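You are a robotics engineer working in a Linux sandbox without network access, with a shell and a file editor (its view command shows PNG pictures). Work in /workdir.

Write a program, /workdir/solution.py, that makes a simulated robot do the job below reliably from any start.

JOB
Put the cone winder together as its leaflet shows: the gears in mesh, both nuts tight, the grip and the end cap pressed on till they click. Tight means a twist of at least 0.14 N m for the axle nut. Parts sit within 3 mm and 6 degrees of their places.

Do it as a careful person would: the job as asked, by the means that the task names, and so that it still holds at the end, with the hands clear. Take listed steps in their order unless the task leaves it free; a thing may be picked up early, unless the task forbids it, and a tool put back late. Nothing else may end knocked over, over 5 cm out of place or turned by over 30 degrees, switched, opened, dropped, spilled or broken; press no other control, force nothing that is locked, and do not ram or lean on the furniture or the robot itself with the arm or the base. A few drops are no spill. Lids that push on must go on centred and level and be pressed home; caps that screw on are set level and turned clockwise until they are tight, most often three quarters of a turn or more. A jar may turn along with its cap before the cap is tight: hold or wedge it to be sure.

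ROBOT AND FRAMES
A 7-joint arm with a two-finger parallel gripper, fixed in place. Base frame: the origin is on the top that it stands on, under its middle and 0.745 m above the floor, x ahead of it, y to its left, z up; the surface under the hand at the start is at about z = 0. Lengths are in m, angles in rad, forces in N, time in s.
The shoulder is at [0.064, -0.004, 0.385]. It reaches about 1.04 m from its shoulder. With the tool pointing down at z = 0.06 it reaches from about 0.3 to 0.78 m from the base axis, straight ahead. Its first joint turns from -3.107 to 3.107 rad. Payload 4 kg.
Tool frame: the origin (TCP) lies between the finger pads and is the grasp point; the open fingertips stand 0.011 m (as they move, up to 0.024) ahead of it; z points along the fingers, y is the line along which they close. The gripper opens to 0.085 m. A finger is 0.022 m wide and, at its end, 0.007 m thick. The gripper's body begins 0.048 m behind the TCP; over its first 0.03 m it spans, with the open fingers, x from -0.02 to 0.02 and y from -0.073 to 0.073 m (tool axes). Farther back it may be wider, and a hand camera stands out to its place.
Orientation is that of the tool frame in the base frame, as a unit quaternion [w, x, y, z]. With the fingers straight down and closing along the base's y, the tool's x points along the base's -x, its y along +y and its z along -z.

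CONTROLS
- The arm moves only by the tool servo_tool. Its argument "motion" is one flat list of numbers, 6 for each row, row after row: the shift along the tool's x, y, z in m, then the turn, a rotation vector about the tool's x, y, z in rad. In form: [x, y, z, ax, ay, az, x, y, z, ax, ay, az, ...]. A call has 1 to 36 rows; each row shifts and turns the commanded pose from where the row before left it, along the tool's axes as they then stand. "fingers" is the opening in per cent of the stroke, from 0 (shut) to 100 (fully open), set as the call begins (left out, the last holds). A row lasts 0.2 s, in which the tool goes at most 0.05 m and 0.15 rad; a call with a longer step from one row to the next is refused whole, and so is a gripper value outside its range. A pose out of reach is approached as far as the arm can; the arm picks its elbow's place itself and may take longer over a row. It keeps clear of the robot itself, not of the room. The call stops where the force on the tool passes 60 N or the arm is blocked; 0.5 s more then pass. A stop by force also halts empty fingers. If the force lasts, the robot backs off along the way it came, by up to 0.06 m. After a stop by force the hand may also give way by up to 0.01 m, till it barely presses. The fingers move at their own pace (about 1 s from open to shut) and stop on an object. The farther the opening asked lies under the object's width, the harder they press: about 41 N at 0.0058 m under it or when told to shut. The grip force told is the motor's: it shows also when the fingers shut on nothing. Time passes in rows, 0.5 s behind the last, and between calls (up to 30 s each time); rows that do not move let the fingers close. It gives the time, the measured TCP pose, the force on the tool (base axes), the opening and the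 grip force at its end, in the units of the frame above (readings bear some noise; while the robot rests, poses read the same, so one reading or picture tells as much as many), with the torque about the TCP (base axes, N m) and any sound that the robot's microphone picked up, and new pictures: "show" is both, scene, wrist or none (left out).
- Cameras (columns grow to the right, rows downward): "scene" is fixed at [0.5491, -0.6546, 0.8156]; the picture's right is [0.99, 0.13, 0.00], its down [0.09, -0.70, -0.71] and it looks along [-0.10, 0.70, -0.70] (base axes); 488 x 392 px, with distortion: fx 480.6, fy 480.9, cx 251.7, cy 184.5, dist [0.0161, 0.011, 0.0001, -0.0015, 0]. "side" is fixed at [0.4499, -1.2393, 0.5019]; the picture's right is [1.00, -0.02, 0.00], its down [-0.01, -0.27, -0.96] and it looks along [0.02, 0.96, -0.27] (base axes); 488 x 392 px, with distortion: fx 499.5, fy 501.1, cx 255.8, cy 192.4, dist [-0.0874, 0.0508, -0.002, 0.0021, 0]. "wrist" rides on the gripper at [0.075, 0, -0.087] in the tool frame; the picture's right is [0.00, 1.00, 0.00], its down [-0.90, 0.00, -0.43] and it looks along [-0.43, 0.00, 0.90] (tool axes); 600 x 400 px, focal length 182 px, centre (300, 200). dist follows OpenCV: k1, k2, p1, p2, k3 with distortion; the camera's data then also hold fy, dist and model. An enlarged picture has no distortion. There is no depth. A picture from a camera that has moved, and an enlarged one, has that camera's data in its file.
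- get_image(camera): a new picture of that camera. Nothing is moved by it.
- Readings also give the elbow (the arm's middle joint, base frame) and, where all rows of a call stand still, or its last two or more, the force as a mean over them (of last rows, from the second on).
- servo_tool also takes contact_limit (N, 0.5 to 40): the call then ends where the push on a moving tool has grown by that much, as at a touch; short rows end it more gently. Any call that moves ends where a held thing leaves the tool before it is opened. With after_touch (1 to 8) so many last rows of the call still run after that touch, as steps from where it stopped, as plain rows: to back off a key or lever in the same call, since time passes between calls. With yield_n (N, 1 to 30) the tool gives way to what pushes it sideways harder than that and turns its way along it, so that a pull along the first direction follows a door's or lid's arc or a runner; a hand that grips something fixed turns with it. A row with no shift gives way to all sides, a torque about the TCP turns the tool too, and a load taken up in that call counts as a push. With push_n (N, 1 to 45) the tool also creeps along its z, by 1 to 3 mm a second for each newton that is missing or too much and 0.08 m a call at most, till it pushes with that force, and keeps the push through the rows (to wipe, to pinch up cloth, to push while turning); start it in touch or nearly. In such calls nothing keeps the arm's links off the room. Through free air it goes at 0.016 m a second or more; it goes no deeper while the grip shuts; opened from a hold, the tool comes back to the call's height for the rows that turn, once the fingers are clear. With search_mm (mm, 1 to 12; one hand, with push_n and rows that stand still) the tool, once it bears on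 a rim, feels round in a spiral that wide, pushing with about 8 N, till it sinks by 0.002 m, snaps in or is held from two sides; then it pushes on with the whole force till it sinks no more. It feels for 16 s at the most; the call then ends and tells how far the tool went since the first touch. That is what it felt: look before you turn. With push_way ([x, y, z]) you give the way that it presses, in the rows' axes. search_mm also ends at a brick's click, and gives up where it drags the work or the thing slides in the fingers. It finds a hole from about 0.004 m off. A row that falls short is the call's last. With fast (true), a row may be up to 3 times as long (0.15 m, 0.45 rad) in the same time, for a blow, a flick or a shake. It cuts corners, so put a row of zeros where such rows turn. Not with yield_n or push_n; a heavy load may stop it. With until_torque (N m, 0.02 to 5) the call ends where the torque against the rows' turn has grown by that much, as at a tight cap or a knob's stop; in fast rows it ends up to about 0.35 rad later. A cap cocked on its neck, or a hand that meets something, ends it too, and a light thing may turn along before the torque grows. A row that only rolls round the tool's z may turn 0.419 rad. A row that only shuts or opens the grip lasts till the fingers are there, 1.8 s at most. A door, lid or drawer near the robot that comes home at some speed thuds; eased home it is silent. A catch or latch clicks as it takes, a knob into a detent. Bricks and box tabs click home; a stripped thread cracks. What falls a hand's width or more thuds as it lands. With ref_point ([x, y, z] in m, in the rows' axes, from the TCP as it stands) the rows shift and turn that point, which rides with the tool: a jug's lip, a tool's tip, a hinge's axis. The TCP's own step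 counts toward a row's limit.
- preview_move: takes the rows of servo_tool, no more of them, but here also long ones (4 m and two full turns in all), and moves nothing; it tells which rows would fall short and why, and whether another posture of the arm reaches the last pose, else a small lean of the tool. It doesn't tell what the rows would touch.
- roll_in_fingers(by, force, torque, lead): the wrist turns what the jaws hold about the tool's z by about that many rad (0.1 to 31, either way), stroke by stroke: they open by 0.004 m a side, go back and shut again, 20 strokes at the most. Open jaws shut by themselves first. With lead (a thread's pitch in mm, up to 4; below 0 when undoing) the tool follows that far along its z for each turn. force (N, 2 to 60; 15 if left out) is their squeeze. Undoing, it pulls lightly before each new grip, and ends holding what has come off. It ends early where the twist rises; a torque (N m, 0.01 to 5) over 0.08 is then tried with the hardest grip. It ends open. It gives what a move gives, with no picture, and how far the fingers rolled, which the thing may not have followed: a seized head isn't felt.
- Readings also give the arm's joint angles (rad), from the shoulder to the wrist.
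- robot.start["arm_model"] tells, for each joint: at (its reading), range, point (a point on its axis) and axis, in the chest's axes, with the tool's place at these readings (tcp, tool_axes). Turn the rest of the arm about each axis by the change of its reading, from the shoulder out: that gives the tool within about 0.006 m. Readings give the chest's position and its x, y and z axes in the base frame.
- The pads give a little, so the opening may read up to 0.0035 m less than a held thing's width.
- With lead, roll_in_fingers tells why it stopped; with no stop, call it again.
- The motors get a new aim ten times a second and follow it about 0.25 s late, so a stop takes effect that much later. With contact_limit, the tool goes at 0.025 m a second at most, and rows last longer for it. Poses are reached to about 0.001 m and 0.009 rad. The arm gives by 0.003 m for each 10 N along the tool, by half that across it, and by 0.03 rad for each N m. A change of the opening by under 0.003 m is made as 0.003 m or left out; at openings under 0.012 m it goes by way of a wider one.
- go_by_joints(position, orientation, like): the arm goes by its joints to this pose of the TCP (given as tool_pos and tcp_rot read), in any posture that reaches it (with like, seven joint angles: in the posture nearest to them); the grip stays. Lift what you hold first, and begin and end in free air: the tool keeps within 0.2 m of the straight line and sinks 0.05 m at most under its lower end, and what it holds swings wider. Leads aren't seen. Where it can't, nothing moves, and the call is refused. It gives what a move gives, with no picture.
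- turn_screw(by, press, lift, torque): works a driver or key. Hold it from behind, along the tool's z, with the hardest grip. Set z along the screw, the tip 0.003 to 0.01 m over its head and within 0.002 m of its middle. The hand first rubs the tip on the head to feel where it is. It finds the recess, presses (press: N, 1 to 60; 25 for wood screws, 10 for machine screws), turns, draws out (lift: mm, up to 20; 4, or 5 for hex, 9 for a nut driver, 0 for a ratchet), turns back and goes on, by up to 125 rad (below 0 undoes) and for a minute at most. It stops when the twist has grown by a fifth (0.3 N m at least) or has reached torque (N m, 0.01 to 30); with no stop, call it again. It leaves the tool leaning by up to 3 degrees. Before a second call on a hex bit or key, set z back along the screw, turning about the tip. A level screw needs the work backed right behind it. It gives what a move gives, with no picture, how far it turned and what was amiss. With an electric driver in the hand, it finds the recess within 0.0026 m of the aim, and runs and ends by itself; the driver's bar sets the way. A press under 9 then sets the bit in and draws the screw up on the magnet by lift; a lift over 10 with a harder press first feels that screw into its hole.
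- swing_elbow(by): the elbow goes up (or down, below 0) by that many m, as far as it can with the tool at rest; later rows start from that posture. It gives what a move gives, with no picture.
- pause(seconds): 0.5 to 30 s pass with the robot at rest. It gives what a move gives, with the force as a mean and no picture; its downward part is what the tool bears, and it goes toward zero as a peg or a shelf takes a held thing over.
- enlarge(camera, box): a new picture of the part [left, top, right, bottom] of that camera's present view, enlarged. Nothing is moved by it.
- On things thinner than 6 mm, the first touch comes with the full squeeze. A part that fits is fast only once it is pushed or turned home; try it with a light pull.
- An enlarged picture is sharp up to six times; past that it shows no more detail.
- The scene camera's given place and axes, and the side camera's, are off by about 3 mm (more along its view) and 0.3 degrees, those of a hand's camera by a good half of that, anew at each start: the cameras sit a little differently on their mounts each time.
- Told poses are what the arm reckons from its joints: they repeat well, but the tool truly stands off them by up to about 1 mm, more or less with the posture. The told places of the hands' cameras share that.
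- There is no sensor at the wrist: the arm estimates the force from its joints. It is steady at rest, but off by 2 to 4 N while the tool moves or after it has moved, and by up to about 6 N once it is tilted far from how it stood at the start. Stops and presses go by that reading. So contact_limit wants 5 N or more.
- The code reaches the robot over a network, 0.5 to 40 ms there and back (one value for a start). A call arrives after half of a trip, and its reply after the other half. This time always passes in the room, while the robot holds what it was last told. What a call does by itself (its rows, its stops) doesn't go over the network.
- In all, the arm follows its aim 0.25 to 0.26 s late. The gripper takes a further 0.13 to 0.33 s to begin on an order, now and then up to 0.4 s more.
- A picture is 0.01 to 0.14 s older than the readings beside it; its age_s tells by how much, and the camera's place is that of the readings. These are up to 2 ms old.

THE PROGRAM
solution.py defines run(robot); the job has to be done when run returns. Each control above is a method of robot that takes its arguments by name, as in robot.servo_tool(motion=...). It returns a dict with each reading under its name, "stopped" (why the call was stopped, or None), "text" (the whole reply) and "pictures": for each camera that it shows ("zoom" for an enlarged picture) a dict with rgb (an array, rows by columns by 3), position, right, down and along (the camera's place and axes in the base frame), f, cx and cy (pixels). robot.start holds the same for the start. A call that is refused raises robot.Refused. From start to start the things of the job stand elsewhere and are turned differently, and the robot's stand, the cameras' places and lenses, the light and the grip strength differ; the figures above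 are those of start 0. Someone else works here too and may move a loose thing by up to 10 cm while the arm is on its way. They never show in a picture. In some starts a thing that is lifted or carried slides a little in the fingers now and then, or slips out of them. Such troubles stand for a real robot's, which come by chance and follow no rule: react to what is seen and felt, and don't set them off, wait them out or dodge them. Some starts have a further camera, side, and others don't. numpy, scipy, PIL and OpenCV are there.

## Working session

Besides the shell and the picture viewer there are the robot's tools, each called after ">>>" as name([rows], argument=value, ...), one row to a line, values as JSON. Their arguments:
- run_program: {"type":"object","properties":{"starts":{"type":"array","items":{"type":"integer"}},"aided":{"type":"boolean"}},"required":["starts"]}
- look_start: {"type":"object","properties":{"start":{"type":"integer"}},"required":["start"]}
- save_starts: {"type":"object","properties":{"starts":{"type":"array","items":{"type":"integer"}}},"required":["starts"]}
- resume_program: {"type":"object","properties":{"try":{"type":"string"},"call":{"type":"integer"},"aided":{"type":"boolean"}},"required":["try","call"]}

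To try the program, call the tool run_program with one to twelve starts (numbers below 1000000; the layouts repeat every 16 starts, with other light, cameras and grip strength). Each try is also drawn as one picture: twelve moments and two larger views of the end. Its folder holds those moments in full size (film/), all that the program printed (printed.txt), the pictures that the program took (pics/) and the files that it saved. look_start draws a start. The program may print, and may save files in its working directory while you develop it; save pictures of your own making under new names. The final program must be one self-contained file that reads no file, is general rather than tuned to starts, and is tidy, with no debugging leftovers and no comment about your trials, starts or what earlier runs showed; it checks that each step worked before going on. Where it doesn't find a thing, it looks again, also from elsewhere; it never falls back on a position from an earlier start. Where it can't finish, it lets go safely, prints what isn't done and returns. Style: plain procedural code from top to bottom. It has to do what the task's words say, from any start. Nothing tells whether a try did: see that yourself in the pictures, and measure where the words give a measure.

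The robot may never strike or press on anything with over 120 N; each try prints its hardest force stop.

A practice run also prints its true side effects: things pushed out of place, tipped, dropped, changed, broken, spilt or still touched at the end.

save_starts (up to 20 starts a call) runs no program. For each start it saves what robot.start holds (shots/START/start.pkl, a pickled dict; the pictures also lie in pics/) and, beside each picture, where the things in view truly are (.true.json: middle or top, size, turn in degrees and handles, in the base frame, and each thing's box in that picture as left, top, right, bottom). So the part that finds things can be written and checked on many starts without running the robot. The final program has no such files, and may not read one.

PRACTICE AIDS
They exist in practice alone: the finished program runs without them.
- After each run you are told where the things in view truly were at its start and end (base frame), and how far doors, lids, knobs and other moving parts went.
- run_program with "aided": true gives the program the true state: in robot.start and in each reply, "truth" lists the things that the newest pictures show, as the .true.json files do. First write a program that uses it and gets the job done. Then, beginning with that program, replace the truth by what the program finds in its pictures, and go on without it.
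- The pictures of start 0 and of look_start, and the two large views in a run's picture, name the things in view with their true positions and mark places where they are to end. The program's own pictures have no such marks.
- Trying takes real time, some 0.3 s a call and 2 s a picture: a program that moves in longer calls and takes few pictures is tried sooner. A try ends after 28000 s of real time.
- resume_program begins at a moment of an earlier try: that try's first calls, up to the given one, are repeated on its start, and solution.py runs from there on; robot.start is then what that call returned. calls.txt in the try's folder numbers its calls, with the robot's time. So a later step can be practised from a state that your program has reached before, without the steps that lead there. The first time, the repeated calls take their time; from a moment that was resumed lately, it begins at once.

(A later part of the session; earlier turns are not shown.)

>>> run_program(starts=[112,115,116,117,120,123,124,125,127], aided=true)

```text
start 112: the program ran to its end; ended at 1035 s after 513 calls; force stops 0; side effects: none; picture: runs/028_start112/film.png
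truly, at the start (base frame, m): white spacer collar middle [0.38, -0.091, 0.005], turned -36.0 degrees; white spacer collar middle [0.572, 0.011, 0.005], turned -102.0 degrees; white spacer collar middle [0.574, -0.189, 0.005], turned 50.0 degrees; large crank gear middle [0.302, 0.223, 0.018], turned 44.0 degrees; dark idler gear middle [0.387, 0.317, 0.012], turned 64.0 degrees; geared spindle middle [0.405, -0.177, 0.05], turned 29.0 degrees; empty green card cone middle [0.777, -0.055, 0.055], turned -144.0 degrees; yarn guide middle [0.678, -0.093, 0.053], turned 123.0 degrees; blue tension roller middle [0.6, -0.139, 0.012], turned -106.0 degrees; axle nut middle [0.486, -0.203, 0.007], turned -87.0 degrees; axle nut middle [0.31, -0.067, 0.007], turned -91.0 degrees; red crank grip middle [0.174, -0.056, 0.024], turned -151.0 degrees; black end cap middle [0.508, 0.064, 0.007], turned -5.0 degrees; cone winder leaflet middle [0.635, 0.162, 0.133], turned -45.0 degrees; shaft lever middle [0.344, 0.363, 0.006], turned -45.0 degrees; shaft lever middle [0.313, 0.394, 0.006], turned -45.0 degrees
truly, at the end (base frame, m): white spacer collar middle [0.458, -0.006, 0.023], turned -9.0 degrees; white spacer collar middle [0.401, 0.051, 0.023], turned 43.0 degrees; white spacer collar middle [0.494, -0.042, 0.023], turned 24.0 degrees; large crank gear middle [0.401, 0.051, 0.046], turned -45.0 degrees; dark idler gear middle [0.458, -0.006, 0.04], turned -85.0 degrees; geared spindle middle [0.494, -0.042, 0.078], turned 57.0 degrees; empty green card cone middle [0.494, -0.042, 0.103], turned 164.0 degrees; yarn guide middle [0.561, -0.07, 0.071], turned 134.0 degrees; blue tension roller middle [0.521, -0.111, 0.03], turned -91.0 degrees; axle nut middle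 [0.458, -0.005, 0.059], turned -72.0 degrees; axle nut middle [0.401, 0.052, 0.059], turned -39.0 degrees; red crank grip middle [0.375, 0.078, 0.064], turned -160.0 degrees; black end cap middle [0.521, -0.111, 0.05], turned -93.0 degrees; cone winder leaflet middle [0.635, 0.162, 0.133], turned -45.0 degrees; dark swift arm middle [0.746, -0.23, 0.01], turned 45.0 degrees; pale swift arm middle [0.788, -0.272, 0.01], turned 45.0 degrees
LOST 481 cone 154.6
The cone winder is put together.
calls 513 sim 1034.8 real 866

start 115: the program ran to its end; ended at 1026 s after 480 calls; force stops 0; side effects: none; picture: runs/028_start115/film.png
truly, at the start (base frame, m): white spacer collar middle [0.214, -0.245, 0.005], turned 15.0 degrees; white spacer collar middle [0.199, -0.561, 0.005], turned -63.0 degrees; white spacer collar middle [0.435, -0.531, 0.005], turned -137.0 degrees; large crank gear middle [0.325, -0.296, 0.018], turned -87.0 degrees; dark idler gear middle [0.447, -0.262, 0.012], turned -175.0 degrees; geared spindle middle [0.248, -0.738, 0.05], turned -2.0 degrees; empty green card cone middle [0.416, -0.699, 0.055], turned 164.0 degrees; yarn guide middle [0.208, -0.641, 0.053], turned -63.0 degrees; blue tension roller middle [0.134, -0.39, 0.012], turned -29.0 degrees; axle nut middle [0.096, -0.657, 0.007], turned -159.0 degrees; axle nut middle [0.151, -0.528, 0.007], turned 127.0 degrees; red crank grip middle [0.216, -0.301, 0.024], turned 86.0 degrees; black end cap middle [0.145, -0.691, 0.007], turned -51.0 degrees
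truly, at the end (base frame, m): white spacer collar middle [0.32, -0.58, 0.023], turned -5.0 degrees; white spacer collar middle [0.32, -0.528, 0.023], turned -74.0 degrees; white spacer collar middle [0.32, -0.447, 0.023], turned -35.0 degrees; large crank gear middle [0.32, -0.447, 0.046], turned -89.0 degrees; dark idler gear middle [0.32, -0.528, 0.04], turned 109.0 degrees; geared spindle middle [0.32, -0.579, 0.078], turned -12.0 degrees; empty green card cone middle [0.32, -0.58, 0.103], turned 163.0 degrees; yarn guide middle [0.347, -0.647, 0.071], turned 90.0 degrees; blue tension roller middle [0.29, -0.647, 0.03], turned 24.0 degrees; axle nut middle [0.32, -0.447, 0.059], turned -88.0 degrees; axle nut middle [0.32, -0.528, 0.059], turned 147.0 degrees; red crank grip middle [0.319, -0.41, 0.064], turned 71.0 degrees; black end cap middle [0.29, -0.647, 0.05], turned -21.0 degrees; cone winder leaflet middle [0.564, -0.535, 0.133], turned -90.0 degrees; dark swift arm middle [0.365, -0.89, 0.01], turned 0.0 degrees; pale swift arm middle [0.365, -0.95, 0.01], turned 0.0 degrees
The cone winder is put together.
calls 480 sim 1026.2 real 890

start 116: the program ran to its end; ended at 885 s after 344 calls; force stops 0; side effects: none; picture: runs/028_start116/film.png
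truly, at the start (base frame, m): white spacer collar middle [0.607, -0.017, 0.005], turned -114.0 degrees; white spacer collar middle [0.51, 0.098, 0.005], turned 131.0 degrees; white spacer collar middle [0.496, -0.335, 0.005], turned 117.0 degrees; large crank gear middle [0.339, -0.102, 0.018], turned 136.0 degrees; dark idler gear middle [0.366, 0.141, 0.012], turned 18.0 degrees; geared spindle middle [0.457, -0.208, 0.05], turned 23.0 degrees; empty green card cone middle [0.724, -0.178, 0.055], turned 22.0 degrees; yarn guide middle [0.893, -0.086, 0.053], turned 39.0 degrees; blue tension roller middle [0.428, -0.407, 0.012], turned -101.0 degrees; axle nut middle [0.444, 0.092, 0.007], turned 154.0 degrees; axle nut middle [0.466, -0.126, 0.007], turned 39.0 degrees; red crank grip middle [0.227, -0.184, 0.024], turned -114.0 degrees; black end cap middle [0.685, -0.253, 0.007], turned 12.0 degrees; cone winder leaflet middle [0.706, 0.091, 0.133], turned -45.0 degrees; shaft lever middle [0.415, 0.292, 0.006], turned -45.0 degrees
truly, at the end (base frame, m): white spacer collar middle [0.565, -0.113, 0.023], turned -124.0 degrees; large crank gear middle [0.472, -0.019, 0.046], turned -50.0 degrees; dark idler gear middle [0.529, -0.076, 0.04], turned -35.0 degrees; geared spindle middle [0.457, -0.208, 0.05], turned 23.0 degrees; empty green card cone middle [0.724, -0.178, 0.055], turned 22.0 degrees; yarn guide middle [0.893, -0.086, 0.053], turned 39.0 degrees; blue tension roller middle [0.428, -0.407, 0.012], turned -101.0 degrees; axle nut middle [0.472, -0.019, 0.059], turned -174.0 degrees; axle nut middle [0.529, -0.076, 0.059], turned -9.0 degrees; red crank grip middle [0.448, 0.009, 0.064], turned -93.0 degrees; black end cap middle [0.685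, -0.253, 0.007], turned 12.0 degrees; cone winder leaflet middle [0.706, 0.091, 0.133], turned -45.0 degrees; shaft lever middle [0.415, 0.292, 0.006], turned -45.0 degrees; shaft lever middle [0.384, 0.323, 0.006], turned -45.0 degrees; end rail middle [0.222, 0.255, 0.02], turned -45.0 degrees; end rail middle [0.187, 0.219, 0.02], turned -45.0 degrees
Not done: the grip does not sit right.
calls 344 sim 885.0 real 740

start 117: the program ran to its end; ended at 1043 s after 536 calls; force stops 0; side effects: none; picture: runs/028_start117/film.png
truly, at the start (base frame, m): white spacer collar middle [0.206, -0.358, 0.005], turned 54.0 degrees; white spacer collar middle [0.322, -0.759, 0.005], turned -17.0 degrees; white spacer collar middle [0.204, -0.667, 0.005], turned -105.0 degrees; large crank gear middle [0.321, -0.289, 0.018], turned -90.0 degrees; dark idler gear middle [0.493, -0.261, 0.012], turned 86.0 degrees; geared spindle middle [0.019, -0.605, 0.05], turned -156.0 degrees; empty green card cone middle [0.383, -0.745, 0.055], turned 25.0 degrees; yarn guide middle [0.129, -0.771, 0.053], turned -2.0 degrees; blue tension roller middle [0.174, -0.601, 0.012], turned 23.0 degrees; axle nut middle [0.423, -0.513, 0.007], turned 165.0 degrees; axle nut middle [0.438, -0.392, 0.007], turned 67.0 degrees; red crank grip middle [0.176, -0.408, 0.024], turned -16.0 degrees; black end cap middle [0.157, -0.71, 0.007], turned 118.0 degrees
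truly, at the end (base frame, m): white spacer collar middle [0.32, -0.58, 0.023], turned 85.0 degrees; white spacer collar middle [0.32, -0.447, 0.023], turned -12.0 degrees; white spacer collar middle [0.32, -0.528, 0.023], turned -88.0 degrees; large crank gear middle [0.32, -0.447, 0.046], turned -92.0 degrees; dark idler gear middle [0.32, -0.527, 0.04], turned 92.0 degrees; geared spindle middle [0.32, -0.579, 0.078], turned -117.0 degrees; empty green card cone middle [0.321, -0.579, 0.103], turned 63.0 degrees; yarn guide middle [0.347, -0.647, 0.071], turned 90.0 degrees; blue tension roller middle [0.29, -0.647, 0.03], turned 41.0 degrees; axle nut middle [0.32, -0.447, 0.059], turned -94.0 degrees; axle nut middle [0.32, -0.528, 0.059], turned -175.0 degrees; red crank grip middle [0.321, -0.41, 0.064], turned -23.0 degrees; black end cap middle [0.29, -0.647, 0.051], turned 118.0 degrees; cone winder leaflet middle [0.564, -0.535, 0.133], turned -90.0 degrees; dark swift arm middle [0.365, -0.89, 0.01], turned 0.0 degrees; pale swift arm middle [0.365, -0.95, 0.01], turned 0.0 degrees
LOST 504 cone 244.0
The cone winder is put together.
calls 536 sim 1042.5 real 840

start 120: the program ran to its end; ended at 1170 s after 516 calls; force stops 0; side effects: cw button is still touched; picture: runs/028_start120/film.png
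truly, at the start (base frame, m): white spacer collar middle [0.017, -0.315, 0.005], turned 51.0 degrees; white spacer collar middle [0.416, -0.49, 0.005], turned 17.0 degrees; white spacer collar middle [0.164, -0.604, 0.005], turned -148.0 degrees; large crank gear middle [0.282, -0.18, 0.018], turned -84.0 degrees; dark idler gear middle [0.408, -0.152, 0.012], turned 94.0 degrees; geared spindle middle [0.223, -0.522, 0.05], turned 37.0 degrees; empty green card cone middle [0.053, -0.555, 0.055], turned 95.0 degrees; yarn guide middle [0.416, -0.653, 0.053], turned -108.0 degrees; blue tension roller middle [0.215, -0.448, 0.012], turned 125.0 degrees; axle nut middle [0.176, -0.306, 0.007], turned -111.0 degrees; axle nut middle [0.189, -0.355, 0.007], turned -47.0 degrees; red crank grip middle [0.223, -0.603, 0.024], turned -155.0 degrees; black end cap middle [0.48, -0.665, 0.007], turned -5.0 degrees
truly, at the end (base frame, m): white spacer collar middle [0.32, -0.479, 0.023], turned 87.0 degrees; white spacer collar middle [0.32, -0.428, 0.023], turned 139.0 degrees; white spacer collar middle [0.32, -0.347, 0.023], turned -147.0 degrees; large crank gear middle [0.32, -0.347, 0.046], turned -88.0 degrees; dark idler gear middle [0.32, -0.428, 0.04], turned 24.0 degrees; geared spindle middle [0.32, -0.479, 0.078], turned 46.0 degrees; empty green card cone middle [0.053, -0.555, 0.055], turned 95.0 degrees; yarn guide middle [0.418, -0.654, 0.053], turned -108.0 degrees; blue tension roller middle [0.29, -0.547, 0.03], turned 53.0 degrees; axle nut middle [0.32, -0.428, 0.059], turned -98.0 degrees; axle nut middle [0.32, -0.347, 0.059], turned -27.0 degrees; red crank grip middle [0.319, -0.31, 0.064], turned -115.0 degrees; black end cap middle [0.286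, -0.547, 0.23], turned 6.0 degrees; cone winder leaflet middle [0.567, -0.424, 0.133], turned -89.0 degrees; dark swift arm middle [0.365, -0.79, 0.01], turned 0.0 degrees; pale swift arm middle [0.365, -0.85, 0.01], turned 0.0 degrees
LOST 373 end cap 149.6
Not done: the end cap could not be fitted.
calls 516 sim 1170.0 real 1047

start 123: the program ran to its end; ended at 943 s after 469 calls; force stops 0; side effects: none; picture: runs/028_start123/film.png
truly, at the start (base frame, m): white spacer collar middle [0.359, 0.152, 0.005], turned -114.0 degrees; white spacer collar middle [0.396, 0.218, 0.005], turned -52.0 degrees; white spacer collar middle [0.451, 0.237, 0.005], turned -149.0 degrees; large crank gear middle [0.259, 0.257, 0.018], turned 8.0 degrees; dark idler gear middle [0.264, 0.415, 0.012], turned 10.0 degrees; geared spindle middle [0.703, 0.236, 0.05], turned 6.0 degrees; empty green card cone middle [0.697, 0.415, 0.055], turned -104.0 degrees; yarn guide middle [0.662, 0.124, 0.053], turned 123.0 degrees; blue tension roller middle [0.58, 0.415, 0.012], turned 149.0 degrees; axle nut middle [0.527, 0.104, 0.007], turned 122.0 degrees; axle nut middle [0.577, 0.059, 0.007], turned -39.0 degrees; red crank grip middle [0.492, 0.187, 0.024], turned -18.0 degrees; black end cap middle [0.63, 0.198, 0.007], turned -98.0 degrees; cone winder leaflet middle [0.46, 0.566, 0.133], turned 0.0 degrees; shaft lever middle [0.137, 0.5, 0.006], turned 0.0 degrees; end rail middle [0.027, 0.337, 0.02], turned 0.0 degrees
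truly, at the end (base frame, m): white spacer collar middle [0.478, 0.32, 0.023], turned -96.0 degrees; white spacer collar middle [0.53, 0.32, 0.023], turned -40.0 degrees; white spacer collar middle [0.397, 0.32, 0.023], turned 120.0 degrees; large crank gear middle [0.397, 0.32, 0.046], turned -2.0 degrees; dark idler gear middle [0.478, 0.32, 0.04], turned -38.0 degrees; geared spindle middle [0.529, 0.32, 0.078], turned 24.0 degrees; empty green card cone middle [0.53, 0.32, 0.103], turned -103.0 degrees; yarn guide middle [0.597, 0.347, 0.071], turned 180.0 degrees; blue tension roller middle [0.597, 0.29, 0.03], turned -96.0 degrees; axle nut middle [0.397, 0.32, 0.059], turned 150.0 degrees; axle nut middle [0.478, 0.32, 0.059], turned -7.0 degrees; red crank grip middle [0.36, 0.321, 0.064], turned -31.0 degrees; black end cap middle [0.597, 0.29, 0.05], turned -62.0 degrees; cone winder leaflet middle [0.46, 0.566, 0.133], turned 0.0 degrees; dark swift arm middle [0.84, 0.365, 0.01], turned 90.0 degrees; pale swift arm middle [0.9, 0.365, 0.01], turned 90.0 degrees
LOST 100 collar 152.1
The cone winder is put together.
calls 469 sim 942.6 real 748

start 124: the program ran to its end; ended at 774 s after 437 calls; force stops 0; side effects: none; picture: runs/028_start124/film.png
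truly, at the start (base frame, m): white spacer collar middle [0.417, 0.197, 0.005], turned 64.0 degrees; white spacer collar middle [0.58, 0.153, 0.005], turned 87.0 degrees; white spacer collar middle [0.494, 0.42, 0.005], turned 46.0 degrees; large crank gear middle [0.211, 0.276, 0.018], turned 6.0 degrees; dark idler gear middle [0.161, 0.444, 0.012], turned 23.0 degrees; geared spindle middle [0.633, 0.258, 0.05], turned -170.0 degrees; empty green card cone middle [0.528, 0.01, 0.055], turned -44.0 degrees; yarn guide middle [0.329, 0.43, 0.053], turned 166.0 degrees; blue tension roller middle [0.361, 0.109, 0.012], turned -17.0 degrees; axle nut middle [0.153, 0.526, 0.007], turned 75.0 degrees; axle nut middle [0.272, 0.048, 0.007], turned -36.0 degrees; red crank grip middle [0.365, 0.208, 0.024], turned -14.0 degrees; black end cap middle [0.552, 0.415, 0.007], turned -111.0 degrees; cone winder leaflet middle [0.435, 0.564, 0.133], turned 0.0 degrees; shaft lever middle [0.087, 0.5, 0.006], turned 0.0 degrees
truly, at the end (base frame, m): white spacer collar middle [0.48, 0.32, 0.023], turned 81.0 degrees; white spacer collar middle [0.428, 0.32, 0.023], turned 117.0 degrees; white spacer collar middle [0.347, 0.32, 0.023], turned 41.0 degrees; large crank gear middle [0.347, 0.32, 0.046], turned 0.0 degrees; dark idler gear middle [0.428, 0.32, 0.04], turned -60.0 degrees; geared spindle middle [0.633, 0.258, 0.05], turned -170.0 degrees; empty green card cone middle [0.528, 0.01, 0.055], turned -44.0 degrees; yarn guide middle [0.329, 0.43, 0.053], turned 166.0 degrees; blue tension roller middle [0.361, 0.109, 0.012], turned -17.0 degrees; axle nut middle [0.174, 0.603, 0.007], turned 83.0 degrees; axle nut middle [0.347, 0.32, 0.059], turned 146.0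 degrees; red crank grip middle [0.365, 0.208, 0.024], turned -14.0 degrees; black end cap middle [0.552, 0.415, 0.007], turned -111.0 degrees; brass washer middle [0.956, 0.254, 0.002], turned 0.0 degrees; studded swift foot middle [1.025, 0.365, 0.017], turned 0.0 degrees; pale swift arm middle [0.85, 0.365, 0.01], turned 90.0 degrees
Not done: the nut could not be fitted.
calls 437 sim 774.4 real 653

start 125: the program ran to its end; ended at 1025 s after 484 calls; force stops 0; side effects: none; picture: runs/028_start125/film.png
truly, at the start (base frame, m): white spacer collar middle [0.401, 0.199, 0.005], turned -29.0 degrees; white spacer collar middle [0.316, 0.4, 0.005], turned -71.0 degrees; white spacer collar middle [0.255, 0.416, 0.005], turned -24.0 degrees; large crank gear middle [0.141, 0.367, 0.018], turned -12.0 degrees; dark idler gear middle [0.185, 0.235, 0.012], turned -49.0 degrees; geared spindle middle [0.622, 0.294, 0.05], turned -118.0 degrees; empty green card cone middle [0.549, 0.081, 0.055], turned 131.0 degrees; yarn guide middle [0.349, 0.167, 0.053], turned 150.0 degrees; blue tension roller middle [0.579, 0.426, 0.012], turned -135.0 degrees; axle nut middle [0.36, 0.425, 0.007], turned -103.0 degrees; axle nut middle [0.52, 0.427, 0.007], turned 78.0 degrees; red crank grip middle [0.39, 0.249, 0.024], turned -108.0 degrees; black end cap middle [0.631, 0.511, 0.007], turned -33.0 degrees; cone winder leaflet middle [0.385, 0.564, 0.133], turned 0.0 degrees; shaft lever middle [0.037, 0.5, 0.006], turned 0.0 degrees; shaft lever middle [-0.007, 0.5, 0.006], turned 0.0 degrees
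truly, at the end (base frame, m): white spacer collar middle [0.43, 0.32, 0.023], turned -54.0 degrees; white spacer collar middle [0.297, 0.32, 0.023], turned -107.0 degrees; white spacer collar middle [0.378, 0.32, 0.023], turned 102.0 degrees; large crank gear middle [0.297, 0.32, 0.046], turned -1.0 degrees; dark idler gear middle [0.378, 0.32, 0.04], turned -98.0 degrees; geared spindle middle [0.429, 0.32, 0.078], turned -53.0 degrees; empty green card cone middle [0.429, 0.32, 0.103], turned 161.0 degrees; yarn guide middle [0.497, 0.347, 0.071], turned 0.0 degrees; blue tension roller middle [0.497, 0.29, 0.03], turned -150.0 degrees; axle nut middle [0.297, 0.32, 0.059], turned 173.0 degrees; axle nut middle [0.378, 0.32, 0.059], turned 78.0 degrees; red crank grip middle [0.26, 0.321, 0.064], turned 176.0 degrees; black end cap middle [0.497, 0.29, 0.051], turned -98.0 degrees; cone winder leaflet middle [0.357, 0.574, 0.133], turned 0.0 degrees; dark swift arm middle [0.74, 0.365, 0.01], turned 90.0 degrees; pale swift arm middle [0.8, 0.365, 0.01], turned 90.0 degrees
LOST 219 nut 76.3
The cone winder is put together.
calls 484 sim 1024.6 real 857

start 127: the program ran to its end; ended at 945 s after 420 calls; force stops 0; side effects: none; picture: runs/028_start127/film.png
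truly, at the start (base frame, m): white spacer collar middle [0.43, 0.181, 0.005], turned 159.0 degrees; white spacer collar middle [0.362, 0.166, 0.005], turned -145.0 degrees; white spacer collar middle [0.327, 0.06, 0.005], turned -47.0 degrees; large crank gear middle [0.181, 0.245, 0.018], turned -2.0 degrees; dark idler gear middle [0.201, 0.382, 0.012], turned -76.0 degrees; geared spindle middle [0.602, 0.16, 0.05], turned 123.0 degrees; empty green card cone middle [0.655, 0.369, 0.055], turned -7.0 degrees; yarn guide middle [0.587, 0.422, 0.053], turned 149.0 degrees; blue tension roller middle [0.359, 0.234, 0.012], turned 85.0 degrees; axle nut middle [0.427, 0.088, 0.007], turned 59.0 degrees; axle nut middle [0.476, 0.172, 0.007], turned 133.0 degrees; red crank grip middle [0.374, 0.408, 0.024], turned -121.0 degrees; black end cap middle [0.648, 0.259, 0.007], turned -120.0 degrees; cone winder leaflet middle [0.435, 0.564, 0.133], turned 0.0 degrees
truly, at the end (base frame, m): white spacer collar middle [0.428, 0.32, 0.023], turned -172.0 degrees; white spacer collar middle [0.347, 0.32, 0.023], turned -139.0 degrees; white spacer collar middle [0.48, 0.32, 0.023], turned -12.0 degrees; large crank gear middle [0.347, 0.32, 0.046], turned 2.0 degrees; dark idler gear middle [0.428, 0.32, 0.04], turned -163.0 degrees; geared spindle middle [0.479, 0.32, 0.078], turned -176.0 degrees; empty green card cone middle [0.479, 0.32, 0.103], turned -1.0 degrees; yarn guide middle [0.547, 0.347, 0.071], turned -180.0 degrees; blue tension roller middle [0.547, 0.29, 0.03], turned 98.0 degrees; axle nut middle [0.428, 0.32, 0.059], turned 145.0 degrees; axle nut middle [0.347, 0.32, 0.059], turned -131.0 degrees; red crank grip middle [0.31, 0.319, 0.064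], turned 171.0 degrees; black end cap middle [0.547, 0.29, 0.05], turned -78.0 degrees; cone winder leaflet middle [0.435, 0.564, 0.133], turned 0.0 degrees; dark swift arm middle [0.79, 0.365, 0.01], turned 90.0 degrees; pale swift arm middle [0.85, 0.365, 0.01], turned 90.0 degrees
The cone winder is put together.
calls 420 sim 945.3 real 833
```

```bash
cd /workdir; python3 st.py 028 30
```

```text
028_start112 68:search(collar); 121:search(collar); 481:stopped in row 5: the held thing left the tool; the commanded pose is now the measured one; LOST 481 cone T[388.3, -150.2, 154.6] yaw 155.9 lean 179.6 board [45.3, -151.9, 154.6]; true [([45.7, -151.2, 55.0], 0, [0.0, 0.11])]; 482:pick_up(cone)=F
028_start115 135:search(collar); 135:left(collar) -0.0023
028_start116 145:left(crank ) 0.0047; 153:held(crank ) 0.23 (3.2, -1.6, 0.4) (0.1, 1.1, 1.0); 157:search(crank ); 292:held(grip) 0.3 (-0.1, -0.6, -1.5) (0.0, -0.2, -0.0); 296:search(grip); 296:left(grip) 0.021; 298:lower_on(grip)=F; 304:held(grip) 0.25 (0.2, 0.4, 1.1) (-0.0, 0.4, -0.0); 308:search(grip); 308:left(grip) 0.019; 316:held(grip) 0.21 (-0.2, 0.8, -1.8) (0.0, -0.3, 0.0); 320:search(grip); 320:left(grip) 0.0178; 328:held(grip) 0.19 (-0.3, 1.5, -1.7) (-0.0, -0.7, 0.0); 332:search(grip); 332:left(grip) -0.0037; 343:measure_fitted(grip)=F
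028_start117 122:search(collar); 172:held(crank ) 0.71 (0.1, -0.3, 1.7) (0.0, 0.1, -0.0); 202:search(idler ); 501:stopped in row 4: the held thing left the tool; the commanded pose is now the measured one; 501:lower_on(cone)=F; LOST 504 cone T[301.6, -537.7, 244.0] yaw 114.1 lean 179.7 board [2.7, -18.3, 244.0]; true [([-1.3, -151.9, 55.0], 0, [0.0, 0.11])]; 505:lower_on(cone)=F
028_start120 94:search(collar); 176:search(idler ); 337:go_over(end ca)=F; 337:pick_up(end ca)=F; 350:pick_up(end ca)=F; 368:stopped: the held thing left the tool; the commanded pose is now the measured one; LOST 373 end cap T[184.7, -378.0, 149.6] yaw 84.1 lean 149.2 board [-56.5, -135.6, 149.6]; true [([123.2, 74.9, 7.0], 180, [0.0, 0.013])]; 374:measure_held(end ca)=F; 374:set_down(end ca)=F; 418:search(end ca); 418:left(end ca) 0.0073; 430:search(end ca); 430:left(end ca) 0.0069; 442:search(end ca); 442:left(end ca) 0.0068; 454:search(end ca); 454:left(end ca) 0.0064; 466:search(end ca); 466:left(end ca) 0.0066; 478:search(end ca); 478:left(end ca) 0.0068; 490:search(end ca); 490:left(end ca) 0.0067; 502:search(end ca); 502:left(end ca) 0.0068; 514:search(end ca); 514:left(end ca) 0.0064
028_start123 57:pick_up(collar)=F; 98:stopped: the held thing left the tool; the commanded pose is now the measured one; 98:lower_on(collar)=F; LOST 100 collar T[457.0, 298.5, 152.1] yaw -132.1 lean 178.9 board [-27.4, -22.1, 152.1]; true [([-125.8, -168.3, 5.0], 0, [0.0, 0.01]), ([-117.6, -96.3, 5.0], 0, [0.0, 0.01]), ([-87.3, -0.4, 23.0], 0, [0.018, 0.028])]; 101:lower_on(collar)=F; 255:held(nut) 0.72 (0.0, 0.2, 2.6) (0.0, 0.0, 0.0)
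028_start124 121:search(collar); 191:pick_up(nut)=F; 195:measure_part(nut)=F; 195:pick_up(nut)=F; 290:pick_up(nut)=F; 303:pick_up(nut)=F; 316:pick_up(nut)=F; 329:pick_up(nut)=F; 342:pick_up(nut)=F; 355:pick_up(nut)=F; 368:pick_up(nut)=F; 381:pick_up(nut)=F; 395:pick_up(nut)=F; 409:pick_up(nut)=F; 423:pick_up(nut)=F; 436:pick_up(nut)=F
028_start125 68:search(collar); 143:held(crank ) 0.73 (0.6, 0.0, 1.9) (0.0, -0.0, 0.0); 219:stopped in row 4: the held thing left the tool; the commanded pose is now the measured one; LOST 219 nut T[519.9, 426.6, 76.3] yaw -137.8 lean 179.8 board [134.7, 107.0, 76.3]; true [([-88.2, 0.3, 59.0], 0, [0.053, 0.066]), ([134.8, 107.4, 7.0], 0, [0.0, 0.013])]; 220:pick_up(nut)=F; 344:search(roller); 359:pick_up(end ca)=F; 371:pick_up(end ca)=F
028_start127 95:search(collar); 176:search(idler ); 299:held(spindl) 0.59 (0.2, 0.2, 0.4) (0.0, -0.1, 4.2)
```

```bash
cd /workdir; sed -n '/^12[0-9] /,/^17[0-9] /p' runs/028_start116/log.txt | cut -c1-260 | head -80
```

```text
120 servo_tool {'motion': 1, 'fingers': 37.64705882352941} t: 192.4 | p: [0.5651, -0.1128, 0.0441] | F: [-0.6, 1.0, 0.0] | gap: 0.0314 | grip: 0.1 | q: [-0.222, 0.974, 0.0, 1.614, 0.003, 0.538, 0.065]
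121 servo_tool {'motion': 5} t: 193.9 | p: [0.5647, -0.1128, 0.1498] | F: [-2.2, -0.2, -0.3] | gap: 0.0314 | grip: 0.1 | q: [-0.222, 0.775, -0.002, 1.599, 0.005, 0.752, 0.065]
122 enlarge {'camera': 'wrist'} 
## 122 194 measure_fitted collar T[565.3, -112.8, 18.0] yaw -45.0 lean 0.0 -> True score 0.66 [0.0, -0.4, 1.3] 150.1 TRUE-d [-0.3, 0.1, -1.3] yaw -124.0 tilt 0 dbg 12
## 122 194 find crank gear [534.0, -81.5, 0.0] -> crank gear
123 servo_tool {'motion': 1, 'fingers': 51.764705882352935} t: 195.2 | p: [0.5647, -0.1128, 0.1498] | F: [-2.2, -0.2, -0.3] | gap: 0.0448 | grip: 0.2 | q: [-0.222, 0.775, -0.002, 1.599, 0.005, 0.754, 0.065]
124 go_by_joints {} t: 197.8 | p: [0.3388, -0.1025, 0.15] | F: [0.0, 0.4, 0.6] | gap: 0.0448 | grip: 0.0 | q: [-0.353, 0.483, 0.003, 2.33, -0.005, 0.328, -0.239]
125 servo_tool {'motion': 2} t: 198.8 | p: [0.339, -0.1025, 0.1498] | F: [0.0, 0.4, 0.6] | gap: 0.0448 | grip: 0.0 | q: [-0.353, 0.485, 0.005, 2.328, -0.005, 0.33, -0.237]
126 enlarge {'camera': 'wrist'} 
127 enlarge {'camera': 'wrist'} 
## 127 199 measure_part crank gear -> True T[339.0, -102.5, -0.0] yaw 136.4 lean 0.0 TRUE-d [0.0, 0.5, 0.0] yaw 136.0 tilt 0 dbg 13
128 go_by_joints {} t: 201.6 | p: [0.3389, -0.1028, 0.1499] | F: [-1.0, -0.9, 0.8] | gap: 0.0448 | grip: 0.0 | q: [-0.361, 0.485, -0.005, 2.328, 0.007, 0.33, -0.41]
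129 servo_tool {'motion': 2} t: 202.6 | p: [0.3389, -0.1027, 0.1499] | F: [-0.9, -0.8, 0.7] | gap: 0.0448 | grip: 0.0 | q: [-0.361, 0.485, -0.005, 2.328, 0.009, 0.33, -0.41]
130 preview_move {'motion': 1} every row is in reach
## 130 203 go_over [30] crank gear -> T[339.0, -102.5, 37.7] yaw 136.4 lean 180.0
131 servo_tool {'motion': 4} t: 203.9 | p: [0.3385, -0.1025, 0.0715] | F: [-0.7, -1.6, 0.4] | gap: 0.0448 | grip: 0.0 | q: [-0.356, 0.742, 0.0, 2.358, 0.002, 0.044, -0.405]
132 servo_tool {'motion': 10, 'contact_limit': 10} t: 206.4 | p: [0.3389, -0.1025, 0.0376] | F: [-0.7, 0.4, 0.8] | gap: 0.0448 | grip: 0.2 | q: [-0.356, 0.855, 0.0, 2.351, 0.0, -0.063, -0.403]
133 servo_tool {'motion': 1, 'fingers': 27.058823529411764} t: 208.3 | p: [0.3389, -0.1026, 0.0374] | F: [-0.8, 0.3, 0.9] | gap: 0.0285 | grip: 18.4 | q: [-0.356, 0.855, 0.0, 2.351, 0.0, -0.065, -0.403]
134 enlarge {'camera': 'wrist'} 
## 134 208 measure_held 0 -> True score 0.7 grasp [-0.1, -0.2, 37.4] d [-0.0, -0.2, -0.0] [0.0, -0.0, -0.0] TRUE-d [0.0, 0.4, -0.0] yaw 136.0 tilt 0 dbg 14
135 servo_tool {'motion': 5} t: 210.0 | p: [0.3388, -0.1022, 0.0878] | F: [0.0, 0.7, -0.8] | gap: 0.0285 | grip: 19.3 | q: [-0.356, 0.688, 0.002, 2.358, -0.003, 0.098, -0.4]
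## 135 210 pick_up crank gear [1] -> True
136 servo_tool {'motion': 5} t: 211.7 | p: [0.3393, -0.1029, 0.1801] | F: [-2.0, -1.4, -1.5] | gap: 0.0285 | grip: 19.1 | q: [-0.351, 0.394, 0.007, 2.3, -0.005, 0.447, -0.396]
137 go_by_joints {} t: 220.7 | p: [0.5248, -0.0714, 0.1795] | F: [0.1, -0.1, -0.7] | gap: 0.0285 | grip: 19.1 | q: [-0.19, 0.656, -0.054, 1.735, 0.049, 0.754, 2.466]
138 servo_tool {'motion': 2} t: 221.6 | p: [0.5245, -0.0713, 0.1625] | F: [0.3, -0.1, -0.7] | gap: 0.0285 | grip: 19.4 | q: [-0.19, 0.686, -0.054, 1.747, 0.054, 0.712, 2.463]
139 enlarge {'camera': 'wrist'} 
140 servo_tool {'motion': 3} t: 224.2 | p: [0.5238, -0.0712, 0.114] | F: [0.0, -1.7, 0.6] | gap: 0.0285 | grip: 18.5 | q: [-0.176, 0.778, -0.031, 1.775, 0.042, 0.592, 2.473]
141 enlarge {'camera': 'wrist'} 
## 141 224 pin_shift None [471.8, -19.3, 64.3] -> T[-0.0, 0.0, 0.0] yaw -0.0 lean 0.0
142 enlarge {'camera': 'wrist'} 
## 142 224 measure_held -> True score 0.7 grasp [0.2, -0.1, 37.5] d [0.3, 0.1, 0.1] [0.0, 0.0, 0.0] TRUE-d [-0.6, 0.1, 0.5] yaw -45.0 tilt 0 dbg 15
143 servo_tool {'motion': 4} t: 225.9 | p: [0.4719, -0.0194, 0.114] | F: [0.1, -1.0, 0.8] | gap: 0.0285 | grip: 18.8 | q: [-0.07, 0.707, -0.028, 1.974, 0.042, 0.463, 2.365]
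144 servo_tool {'motion': 2} t: 226.8 | p: [0.472, -0.0193, 0.1052] | F: [-0.8, 0.8, 0.3] | gap: 0.0285 | grip: 19.0 | q: [-0.07, 0.728, -0.028, 1.976, 0.045, 0.44, 2.361]
145 servo_tool {'motion': 11, 'contact_limit': 8} t: 229.5 | p: [0.4721, -0.0193, 0.0702] | F: [-1.0, 0.3, 0.6] | gap: 0.0285 | grip: 19.0 | q: [-0.07, 0.812, -0.028, 1.979, 0.059, 0.354, 2.349] | stopped in row 11: the force on the tool changed by as much as 
## 145 230 lower_on [1] 0.0643 None 0.002 -> 0.0047
146 servo_tool {'motion': 6} t: 231.2 | p: [0.4719, -0.0192, 0.1136] | F: [-0.7, 0.0, -1.6] | gap: 0.0285 | grip: 19.0 | q: [-0.08, 0.709, -0.045, 1.974, 0.066, 0.463, 2.342]
147 servo_tool {'motion': 4} t: 232.6 | p: [0.4717, -0.0193, 0.1799] | F: [-0.6, -0.9, -1.7] | gap: 0.0285 | grip: 18.7 | q: [-0.103, 0.565, -0.075, 1.934, 0.066, 0.648, 2.34]
148 go_by_joints {} t: 233.8 | p: [0.5244, -0.0714, 0.1797] | F: [-1.7, 1.0, 0.4] | gap: 0.0285 | grip: 18.8 | q: [-0.195, 0.656, -0.059, 1.735, 0.054, 0.754, 2.463]
149 servo_tool {'motion': 2} t: 234.8 | p: [0.5242, -0.0716, 0.1623] | F: [-1.8, 0.8, 0.7] | gap: 0.0285 | grip: 19.4 | q: [-0.18, 0.686, -0.038, 1.751, 0.038, 0.707, 2.484]
150 enlarge {'camera': 'wrist'} 
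151 servo_tool {'motion': 3} t: 237.2 | p: [0.5247, -0.0717, 0.1137] | F: [0.9, 0.0, -1.0] | gap: 0.0285 | grip: 19.5 | q: [-0.183, 0.78, -0.042, 1.772, 0.054, 0.59, 2.471]
152 enlarge {'camera': 'wrist'} 
## 152 237 pin_shift None [471.8, -19.3, 64.3] -> T[0.2, 0.1, 0.0] yaw -0.0 lean 0.0
153 enlarge {'camera': 'wrist'} 
## 153 237 measure_held -> True score 0.23 grasp [3.4, -1.7, 37.9] d [3.2, -1.6, 0.4] [0.1, 1.1, 1.0] TRUE-d [2.7, -0.2, -3.8] yaw -45.0 tilt 0 dbg 16
154 servo_tool {'motion': 4} t: 238.9 | p: [0.4752, -0.0203, 0.1141] | F: [-1.4, -0.5, -1.3] | gap: 0.0285 | grip: 18.6 | q: [-0.065, 0.705, -0.028, 1.981, 0.065, 0.442, 2.363]
155 servo_tool {'motion': 2} t: 239.8 | p: [0.475, -0.0194, 0.1059] | F: [-3.5, -1.8, 2.6] | gap: 0.0285 | grip: 19.6 | q: [-0.061, 0.724, -0.028, 1.981, 0.068, 0.424, 2.358]
156 servo_tool {'motion': 11, 'contact_limit': 8} t: 241.0 | p: [0.4761, -0.0205, 0.1047] | F: [-1.9, -0.1, -1.2] | gap: 0.0285 | grip: 18.9 | q: [-0.066, 0.728, -0.03, 1.979, 0.073, 0.421, 2.354] | stopped in row 3: the force on the tool changed by as much as
157 servo_tool {'motion': 2, 'push_n': 10, 'search_mm': 3} t: 247.0 | p: [0.4718, -0.0196, 0.0677] | F: [-1.7, -0.1, 2.0] | gap: 0.0285 | grip: 19.1 | q: [-0.044, 0.808, -0.01, 2.018, 0.096, 0.284, 2.323] | the tool went since the first touch: [-0.003, 0.0006,
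## 157 247 lower_on [1] 0.0643 None 0.002 -> 0.0017
158 servo_tool {'motion': 1, 'fingers': 49.41176470588234} t: 248.1 | p: [0.4717, -0.0196, 0.0676] | F: [-1.4, -0.6, 0.5] | gap: 0.0422 | grip: 0.1 | q: [-0.044, 0.808, -0.01, 2.018, 0.096, 0.284, 2.323]
159 servo_tool {'motion': 4} t: 249.4 | p: [0.4719, -0.0197, 0.15] | F: [0.6, 1.7, -0.1] | gap: 0.0422 | grip: 0.1 | q: [-0.075, 0.613, -0.054, 1.993, 0.103, 0.504, 2.32]
160 enlarge {'camera': 'wrist'} 
## 160 249 measure_fitted crank gear T[471.8, -19.3, 28.0] yaw -45.0 lean 0.0 -> True score 0.75 [-0.1, -0.1, -0.4] 1.0 TRUE-d [-0.7, 0.4, 0.4] yaw -44.0 tilt 0 dbg 17
## 160 249 find idler gear [534.0, -81.5, 0.0] -> idler gear
161 servo_tool {'motion': 1, 'fingers': 44.705882352941174} t: 250.8 | p: [0.4719, -0.0198, 0.1496] | F: [0.6, 1.3, -0.2] | gap: 0.0381 | grip: 0.1 | q: [-0.075, 0.614, -0.054, 1.993, 0.103, 0.504, 2.32]
162 go_by_joints {} t: 258.8 | p: [0.3659, 0.1413, 0.1499] | F: [-0.8, -0.8, -0.6] | gap: 0.0381 | grip: 0.0 | q: [0.436, 0.527, 0.009, 2.208, -0.009, 0.405, -0.003]
163 servo_tool {'motion': 2} t: 259.7 | p: [0.3659, 0.1412, 0.1498] | F: [-0.8, -0.8, -0.7] | gap: 0.0381 | grip: 0.1 | q: [0.436, 0.529, 0.009, 2.208, -0.009, 0.405, -0.003]
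164 enlarge {'camera': 'wrist'} 
165 enlarge {'camera': 'wrist'} 
## 165 260 measure_part idler gear -> True T[366.0, 141.0, -0.0] yaw 7.6 lean 0.0 TRUE-d [-0.0, -0.0, 0.0] yaw 18.0 tilt 0 dbg 18
166 go_by_joints {} t: 263.6 | p: [0.3659, 0.1412, 0.1498] | F: [-0.8, -1.0, -0.7] | gap: 0.0381 | grip: 0.1 | q: [0.436, 0.527, 0.009, 2.208, -0.009, 0.405, -0.003]
167 servo_tool {'motion': 2} t: 264.5 | p: [0.3659, 0.1412, 0.1498] | F: [-0.7, -1.0, -0.7] | gap: 0.0381 | grip: 0.2 | q: [0.436, 0.527, 0.009, 2.208, -0.009, 0.405, -0.003]
168 preview_move {'motion': 1} every row is in reach
## 168 264 go_over [445] idler gear -> T[366.0, 141.0, 38.2] yaw -156.0 lean 180.0
169 servo_tool {'motion': 4} t: 265.9 | p: [0.3663, 0.1411, 0.0605] | F: [-1.3, -0.6, -1.4] | gap: 0.0381 | grip: 0.1 | q: [0.431, 0.787, 0.003, 2.232, -0.01, 0.12, -0.002]
170 servo_tool {'motion': 7, 'contact_limit': 10} t: 267.8 | p: [0.3661, 0.141, 0.0384] | F: [-3.2, -0.4, 2.2] | gap: 0.0381 | grip: 0.1 | q: [0.429, 0.853, 0.002, 2.227, -0.01, 0.059, -0.002]
```

```bash
cd /workdir; cat mont.py; sed -n '/^28[0-9] /,$p' runs/028_start116/log.txt | grep -v '^[0-9]* \(enlarge\|go_by\|preview\)' | cut -c1-200 | sed 's/| q: \[[^]]*\]//' | head -90
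```

```text
import sys
from PIL import Image
def mont(files,out,cols=3,scale=1):
    ims=[Image.open(f).convert('RGB') for f in files]
    w=max(i.width for i in ims);h=max(i.height for i in ims)
    rows=(len(ims)+cols-1)//cols
    M=Image.new('RGB',(w*cols,h*rows))
    for k,i in enumerate(ims): M.paste(i,((k%cols)*w,(k//cols)*h))
    if scale!=1: M=M.resize((int(M.width*scale),int(M.height*scale)),Image.LANCZOS)
    M.save(out)
if __name__=='__main__':
    mont(sys.argv[4:],sys.argv[1],int(sys.argv[2]),float(sys.argv[3]))
## 280 767 go_over [356] grip -> T[394.9, -130.6, 44.2] yaw 156.0 lean 180.0
281 servo_tool {'motion': 4} t: 768.2 | p: [0.3948, -0.1305, 0.0838] | F: [-0.9, -1.3, 0.3] | gap: 0.0381 | grip: 0.0 
282 servo_tool {'motion': 11, 'contact_limit': 10} t: 770.9 | p: [0.395, -0.1305, 0.0438] | F: [-1.2, -0.4, -0.1] | gap: 0.0381 | grip: 0.1 
283 servo_tool {'motion': 1, 'fingers': 18.823529411764707} t: 772.6 | p: [0.395, -0.1305, 0.0439] | F: [-1.1, -0.4, 0.0] | gap: 0.0226 | grip: 18.6 | q: [-0.372, 0.843, 0.003, 2.154, -0.024, 0.143, -
## 284 773 measure_held 0 -> True score 0.48 grasp [-0.0, 0.2, 43.9] d [-0.0, 0.2, 0.0] [-0.0, 0.1, -0.0] TRUE-d [0.2, 0.7, 0.0] yaw -84.0 tilt 0 dbg 35
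285 servo_tool {'motion': 5} t: 774.2 | p: [0.3951, -0.1304, 0.0942] | F: [-0.2, -1.0, -0.2] | gap: 0.0226 | grip: 18.2 
## 285 774 pick_up grip [60] -> True
286 servo_tool {'motion': 4} t: 775.7 | p: [0.3952, -0.1307, 0.1799] | F: [1.6, -0.1, 0.7] | gap: 0.0218 | grip: 18.2 
288 servo_tool {'motion': 2} t: 779.0 | p: [0.4181, 0.023, 0.1688] | F: [-1.0, 1.6, -2.2] | gap: 0.0218 | grip: 18.2 
290 servo_tool {'motion': 3} t: 780.9 | p: [0.4178, 0.0238, 0.1202] | F: [1.2, 0.6, 0.6] | gap: 0.0218 | grip: 17.7 
## 291 781 pin_shift crank gear [444.6, 6.6, 64.0] -> T[-0.1, 0.3, 0.0] yaw -0.0 lean 0.0
## 292 781 measure_held -> True score 0.3 grasp [-0.2, -0.4, 42.4] d [-0.1, -0.6, -1.5] [0.0, -0.2, -0.0] TRUE-d [-0.9, -1.2, -0.8] yaw -92.0 tilt 6 dbg 36
293 servo_tool {'motion': 3} t: 782.2 | p: [0.4441, 0.0063, 0.1197] | F: [-0.9, 0.6, -0.4] | gap: 0.0218 | grip: 18.7 
294 servo_tool {'motion': 2} t: 783.1 | p: [0.4444, 0.0064, 0.1093] | F: [-0.4, -0.9, -0.1] | gap: 0.0218 | grip: 18.2 
295 servo_tool {'motion': 8, 'contact_limit': 8} t: 784.4 | p: [0.4454, 0.0068, 0.1061] | F: [-1.5, 2.3, 1.4] | gap: 0.0218 | grip: 18.0  | stoppe
296 servo_tool {'motion': 2, 'push_n': 10, 'search_mm': 3} t: 801.5 | p: [0.4448, 0.0094, 0.1029] | F: [-2.8, 1.6, 7.2] | gap: 0.0218 | grip: 18.1 | q: [0.042, 0.703, 0.026, 2.072, -0.038, 0.368, -0.5
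## 296 802 lower_on [60] 0.064 crank gear 0.005 -> 0.021
297 servo_tool {'motion': 3} t: 802.6 | p: [0.4439, 0.0098, 0.1148] | F: [-0.7, 0.1, -0.5] | gap: 0.0218 | grip: 18.3 
298 servo_tool {'motion': 4} t: 804.1 | p: [0.4439, 0.01, 0.1761] | F: [-0.2, -1.4, -0.6] | gap: 0.0218 | grip: 17.9 
## 298 804 lower_on [60] 0.064 crank gear 0.005 -> None
300 servo_tool {'motion': 2} t: 806.1 | p: [0.418, 0.023, 0.167] | F: [-0.4, -0.6, -0.2] | gap: 0.0218 | grip: 18.2 
302 servo_tool {'motion': 3} t: 807.9 | p: [0.4176, 0.0225, 0.1182] | F: [-1.6, -1.3, 1.0] | gap: 0.0218 | grip: 18.1 
## 303 808 pin_shift crank gear [444.6, 6.6, 64.0] -> T[0.8, -0.2, -0.0] yaw -0.0 lean 0.0
## 304 808 measure_held -> True score 0.25 grasp [0.0, 0.0, 43.5] d [0.2, 0.4, 1.1] [-0.0, 0.4, -0.0] TRUE-d [0.5, -1.5, 1.3] yaw -94.0 tilt 7 dbg 37
305 servo_tool {'motion': 3} t: 809.3 | p: [0.4457, 0.0062, 0.1183] | F: [-0.4, 0.6, -1.6] | gap: 0.0218 | grip: 17.8 
306 servo_tool {'motion': 2} t: 810.2 | p: [0.4449, 0.0059, 0.1106] | F: [0.4, 0.7, 0.9] | gap: 0.0218 | grip: 17.8 
307 servo_tool {'motion': 8, 'contact_limit': 8} t: 811.4 | p: [0.4453, 0.0066, 0.1056] | F: [1.3, 1.5, 1.4] | gap: 0.0218 | grip: 18.8  | stopped
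308 servo_tool {'motion': 2, 'push_n': 10, 'search_mm': 3} t: 828.5 | p: [0.445, 0.0093, 0.102] | F: [-1.5, -0.4, 9.0] | gap: 0.0218 | grip: 17.9  
## 308 828 lower_on [60] 0.064 crank gear 0.005 -> 0.019
309 servo_tool {'motion': 3} t: 829.7 | p: [0.4457, 0.0104, 0.1166] | F: [0.4, 1.2, -0.7] | gap: 0.0218 | grip: 18.4 
310 servo_tool {'motion': 4} t: 831.1 | p: [0.4452, 0.0099, 0.1771] | F: [0.8, 0.7, -0.1] | gap: 0.0218 | grip: 18.3 
312 servo_tool {'motion': 2} t: 833.0 | p: [0.4181, 0.0234, 0.1684] | F: [-0.8, -0.5, 0.2] | gap: 0.0218 | grip: 17.9 
314 servo_tool {'motion': 3} t: 834.7 | p: [0.4181, 0.0233, 0.1197] | F: [-0.6, -2.3, 2.2] | gap: 0.0218 | grip: 18.3 
## 315 835 pin_shift crank gear [444.6, 6.6, 64.0] -> T[1.2, 0.4, -0.0] yaw -0.0 lean 0.0
## 316 835 measure_held -> True score 0.21 grasp [-0.1, 0.8, 41.7] d [-0.2, 0.8, -1.8] [0.0, -0.3, 0.0] TRUE-d [1.5, -1.7, 2.0] yaw -94.0 tilt 6 dbg 38
317 servo_tool {'motion': 3} t: 836.0 | p: [0.4463, 0.0073, 0.1191] | F: [-2.2, -0.5, 1.5] | gap: 0.0218 | grip: 17.8 
318 servo_tool {'motion': 2} t: 836.9 | p: [0.4457, 0.0077, 0.1089] | F: [-0.9, -0.7, 1.1] | gap: 0.0218 | grip: 18.0 
319 servo_tool {'motion': 8, 'contact_limit': 8} t: 838.4 | p: [0.4469, 0.0082, 0.1022] | F: [-1.0, 0.5, 0.6] | gap: 0.0218 | grip: 17.8  | stoppe
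320 servo_tool {'motion': 2, 'push_n': 10, 'search_mm': 3} t: 855.5 | p: [0.4448, 0.0095, 0.099] | F: [0.4, -2.8, 6.2] | gap: 0.0218 | grip: 18.4 
## 320 856 lower_on [60] 0.064 crank gear 0.005 -> 0.0178
321 servo_tool {'motion': 3} t: 856.6 | p: [0.4437, 0.0106, 0.114] | F: [-0.3, 2.0, -1.2] | gap: 0.0218 | grip: 18.1 
322 servo_tool {'motion': 4} t: 858.1 | p: [0.4431, 0.0103, 0.18] | F: [-0.1, 0.4, -0.5] | gap: 0.0218 | grip: 17.6 
324 servo_tool {'motion': 2} t: 860.0 | p: [0.4189, 0.0236, 0.1665] | F: [0.5, 0.2, -0.2] | gap: 0.0218 | grip: 17.2 
326 servo_tool {'motion': 3} t: 861.6 | p: [0.4179, 0.0235, 0.1176] | F: [0.6, -1.2, 1.2] | gap: 0.0218 | grip: 17.7 
## 327 862 pin_shift crank gear [444.6, 6.6, 64.0] -> T[1.0, 0.2, -0.0] yaw -0.0 lean 0.0
## 328 862 measure_held -> True score 0.19 grasp [-0.5, 2.3, 40.0] d [-0.3, 1.5, -1.7] [-0.0, -0.7, 0.0] TRUE-d [2.4, 0.4, 3.4] yaw -94.0 tilt 5 dbg 39
329 servo_tool {'motion': 3} t: 863.0 | p: [0.4471, 0.0087, 0.1181] | F: [-1.1, 1.8, -2.7] | gap: 0.0218 | grip: 18.0 
330 servo_tool {'motion': 2} t: 863.9 | p: [0.4464, 0.0084, 0.1067] | F: [-0.2, -0.5, 1.5] | gap: 0.0218 | grip: 18.1 
331 servo_tool {'motion': 8, 'contact_limit': 8} t: 865.4 | p: [0.4474, 0.0088, 0.0985] | F: [-0.8, 0.4, 1.0] | gap: 0.0218 | grip: 17.7  | stopp
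332 servo_tool {'motion': 2, 'push_n': 10, 'search_mm': 3} t: 871.3 | p: [0.4474, 0.0124, 0.0758] | F: [-0.5, -1.6, 2.5] | gap: 0.0218 | grip: 17.8 | q: [0.056, 0.77, 0.028, 2.086, -0.04, 0.269, -0.55
## 332 871 lower_on [60] 0.064 crank gear 0.005 -> -0.0037
333 servo_tool {'motion': 1, 'fingers': 41.17647058823529} t: 872.4 | p: [0.4475, 0.0124, 0.0747] | F: [0.1, -1.0, 0.1] | gap: 0.0348 | grip: 0.0 | q: [0.056, 0.771, 0.028, 2.086, -0.04, 0.265, -0.555
334 servo_tool {'motion': 4} t: 873.7 | p: [0.4472, 0.0131, 0.15] | F: [0.9, 0.4, 1.6] | gap: 0.0348 | grip: 0.1 
335 servo_tool {'motion': 1, 'fingers': 0.0} t: 875.1 | p: [0.4472, 0.0131, 0.15] | F: [0.9, 0.4, 1.5] | gap: 0.0 | grip: 26.0 
336 servo_tool {'motion': 3} t: 876.2 | p: [0.4443, 0.0065, 0.1231] | F: [-0.5, 0.5, 1.2] | gap: 0.0 | grip: 25.8 
337 servo_tool {'motion': 5, 'contact_limit': 6} t: 877.7 | p: [0.4451, 0.0074, 0.1121] | F: [-2.1, 0.7, 6.7] | gap: 0.0 | grip: 22.0 
338 servo_tool {'motion': 2} t: 878.7 | p: [0.4453, 0.0076, 0.1118] | F: [-2.8, 1.5, 9.4] | gap: 0.0 | grip: 22.7 
339 servo_tool {'motion': 2} t: 879.6 | p: [0.445, 0.0075, 0.1113] | F: [-2.7, 1.2, 11.2] | gap: 0.0 | grip: 22.6 
340 servo_tool {'motion': 2} t: 880.5 | p: [0.4451, 0.0076, 0.1103] | F: [-5.1, 3.0, 21.5] | gap: 0.0 | grip: 22.0  | heard: snap
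341 servo_tool {'motion': 5} t: 882.0 | p: [0.4438, 0.0047, 0.1529] | F: [1.2, 0.9, 0.5] | gap: 0.0 | grip: 26.2 
342 servo_tool {'motion': 1, 'fingers': 43.52941176470588} t: 883.4 | p: [0.4439, 0.0047, 0.1529] | F: [1.3, 0.9, 0.5] | gap: 0.0366 | grip: 0.1 | q: [0.045, 0.581, 0.045, 2.049, -0.044, 0.515, -0.534
## 342 883 press_till_click grip -> True
## 343 883 measure_fitted grip T[444.6, 6.6, 39.5] yaw -44.0 lean 0.0 -> False score 0.66 [4.1, 2.5, 2.1] 37.1 TRUE-d [-0.7, -0.1, -1.6] yaw -93.0 tilt 0 dbg 40
344 servo_tool {'motion': 5} t: 885.0 | p: [0.4433, 0.0046, 0.2507] | F: [0.1, 0.3, -1.1] | gap: 0.0366 | grip: 0.1 
```

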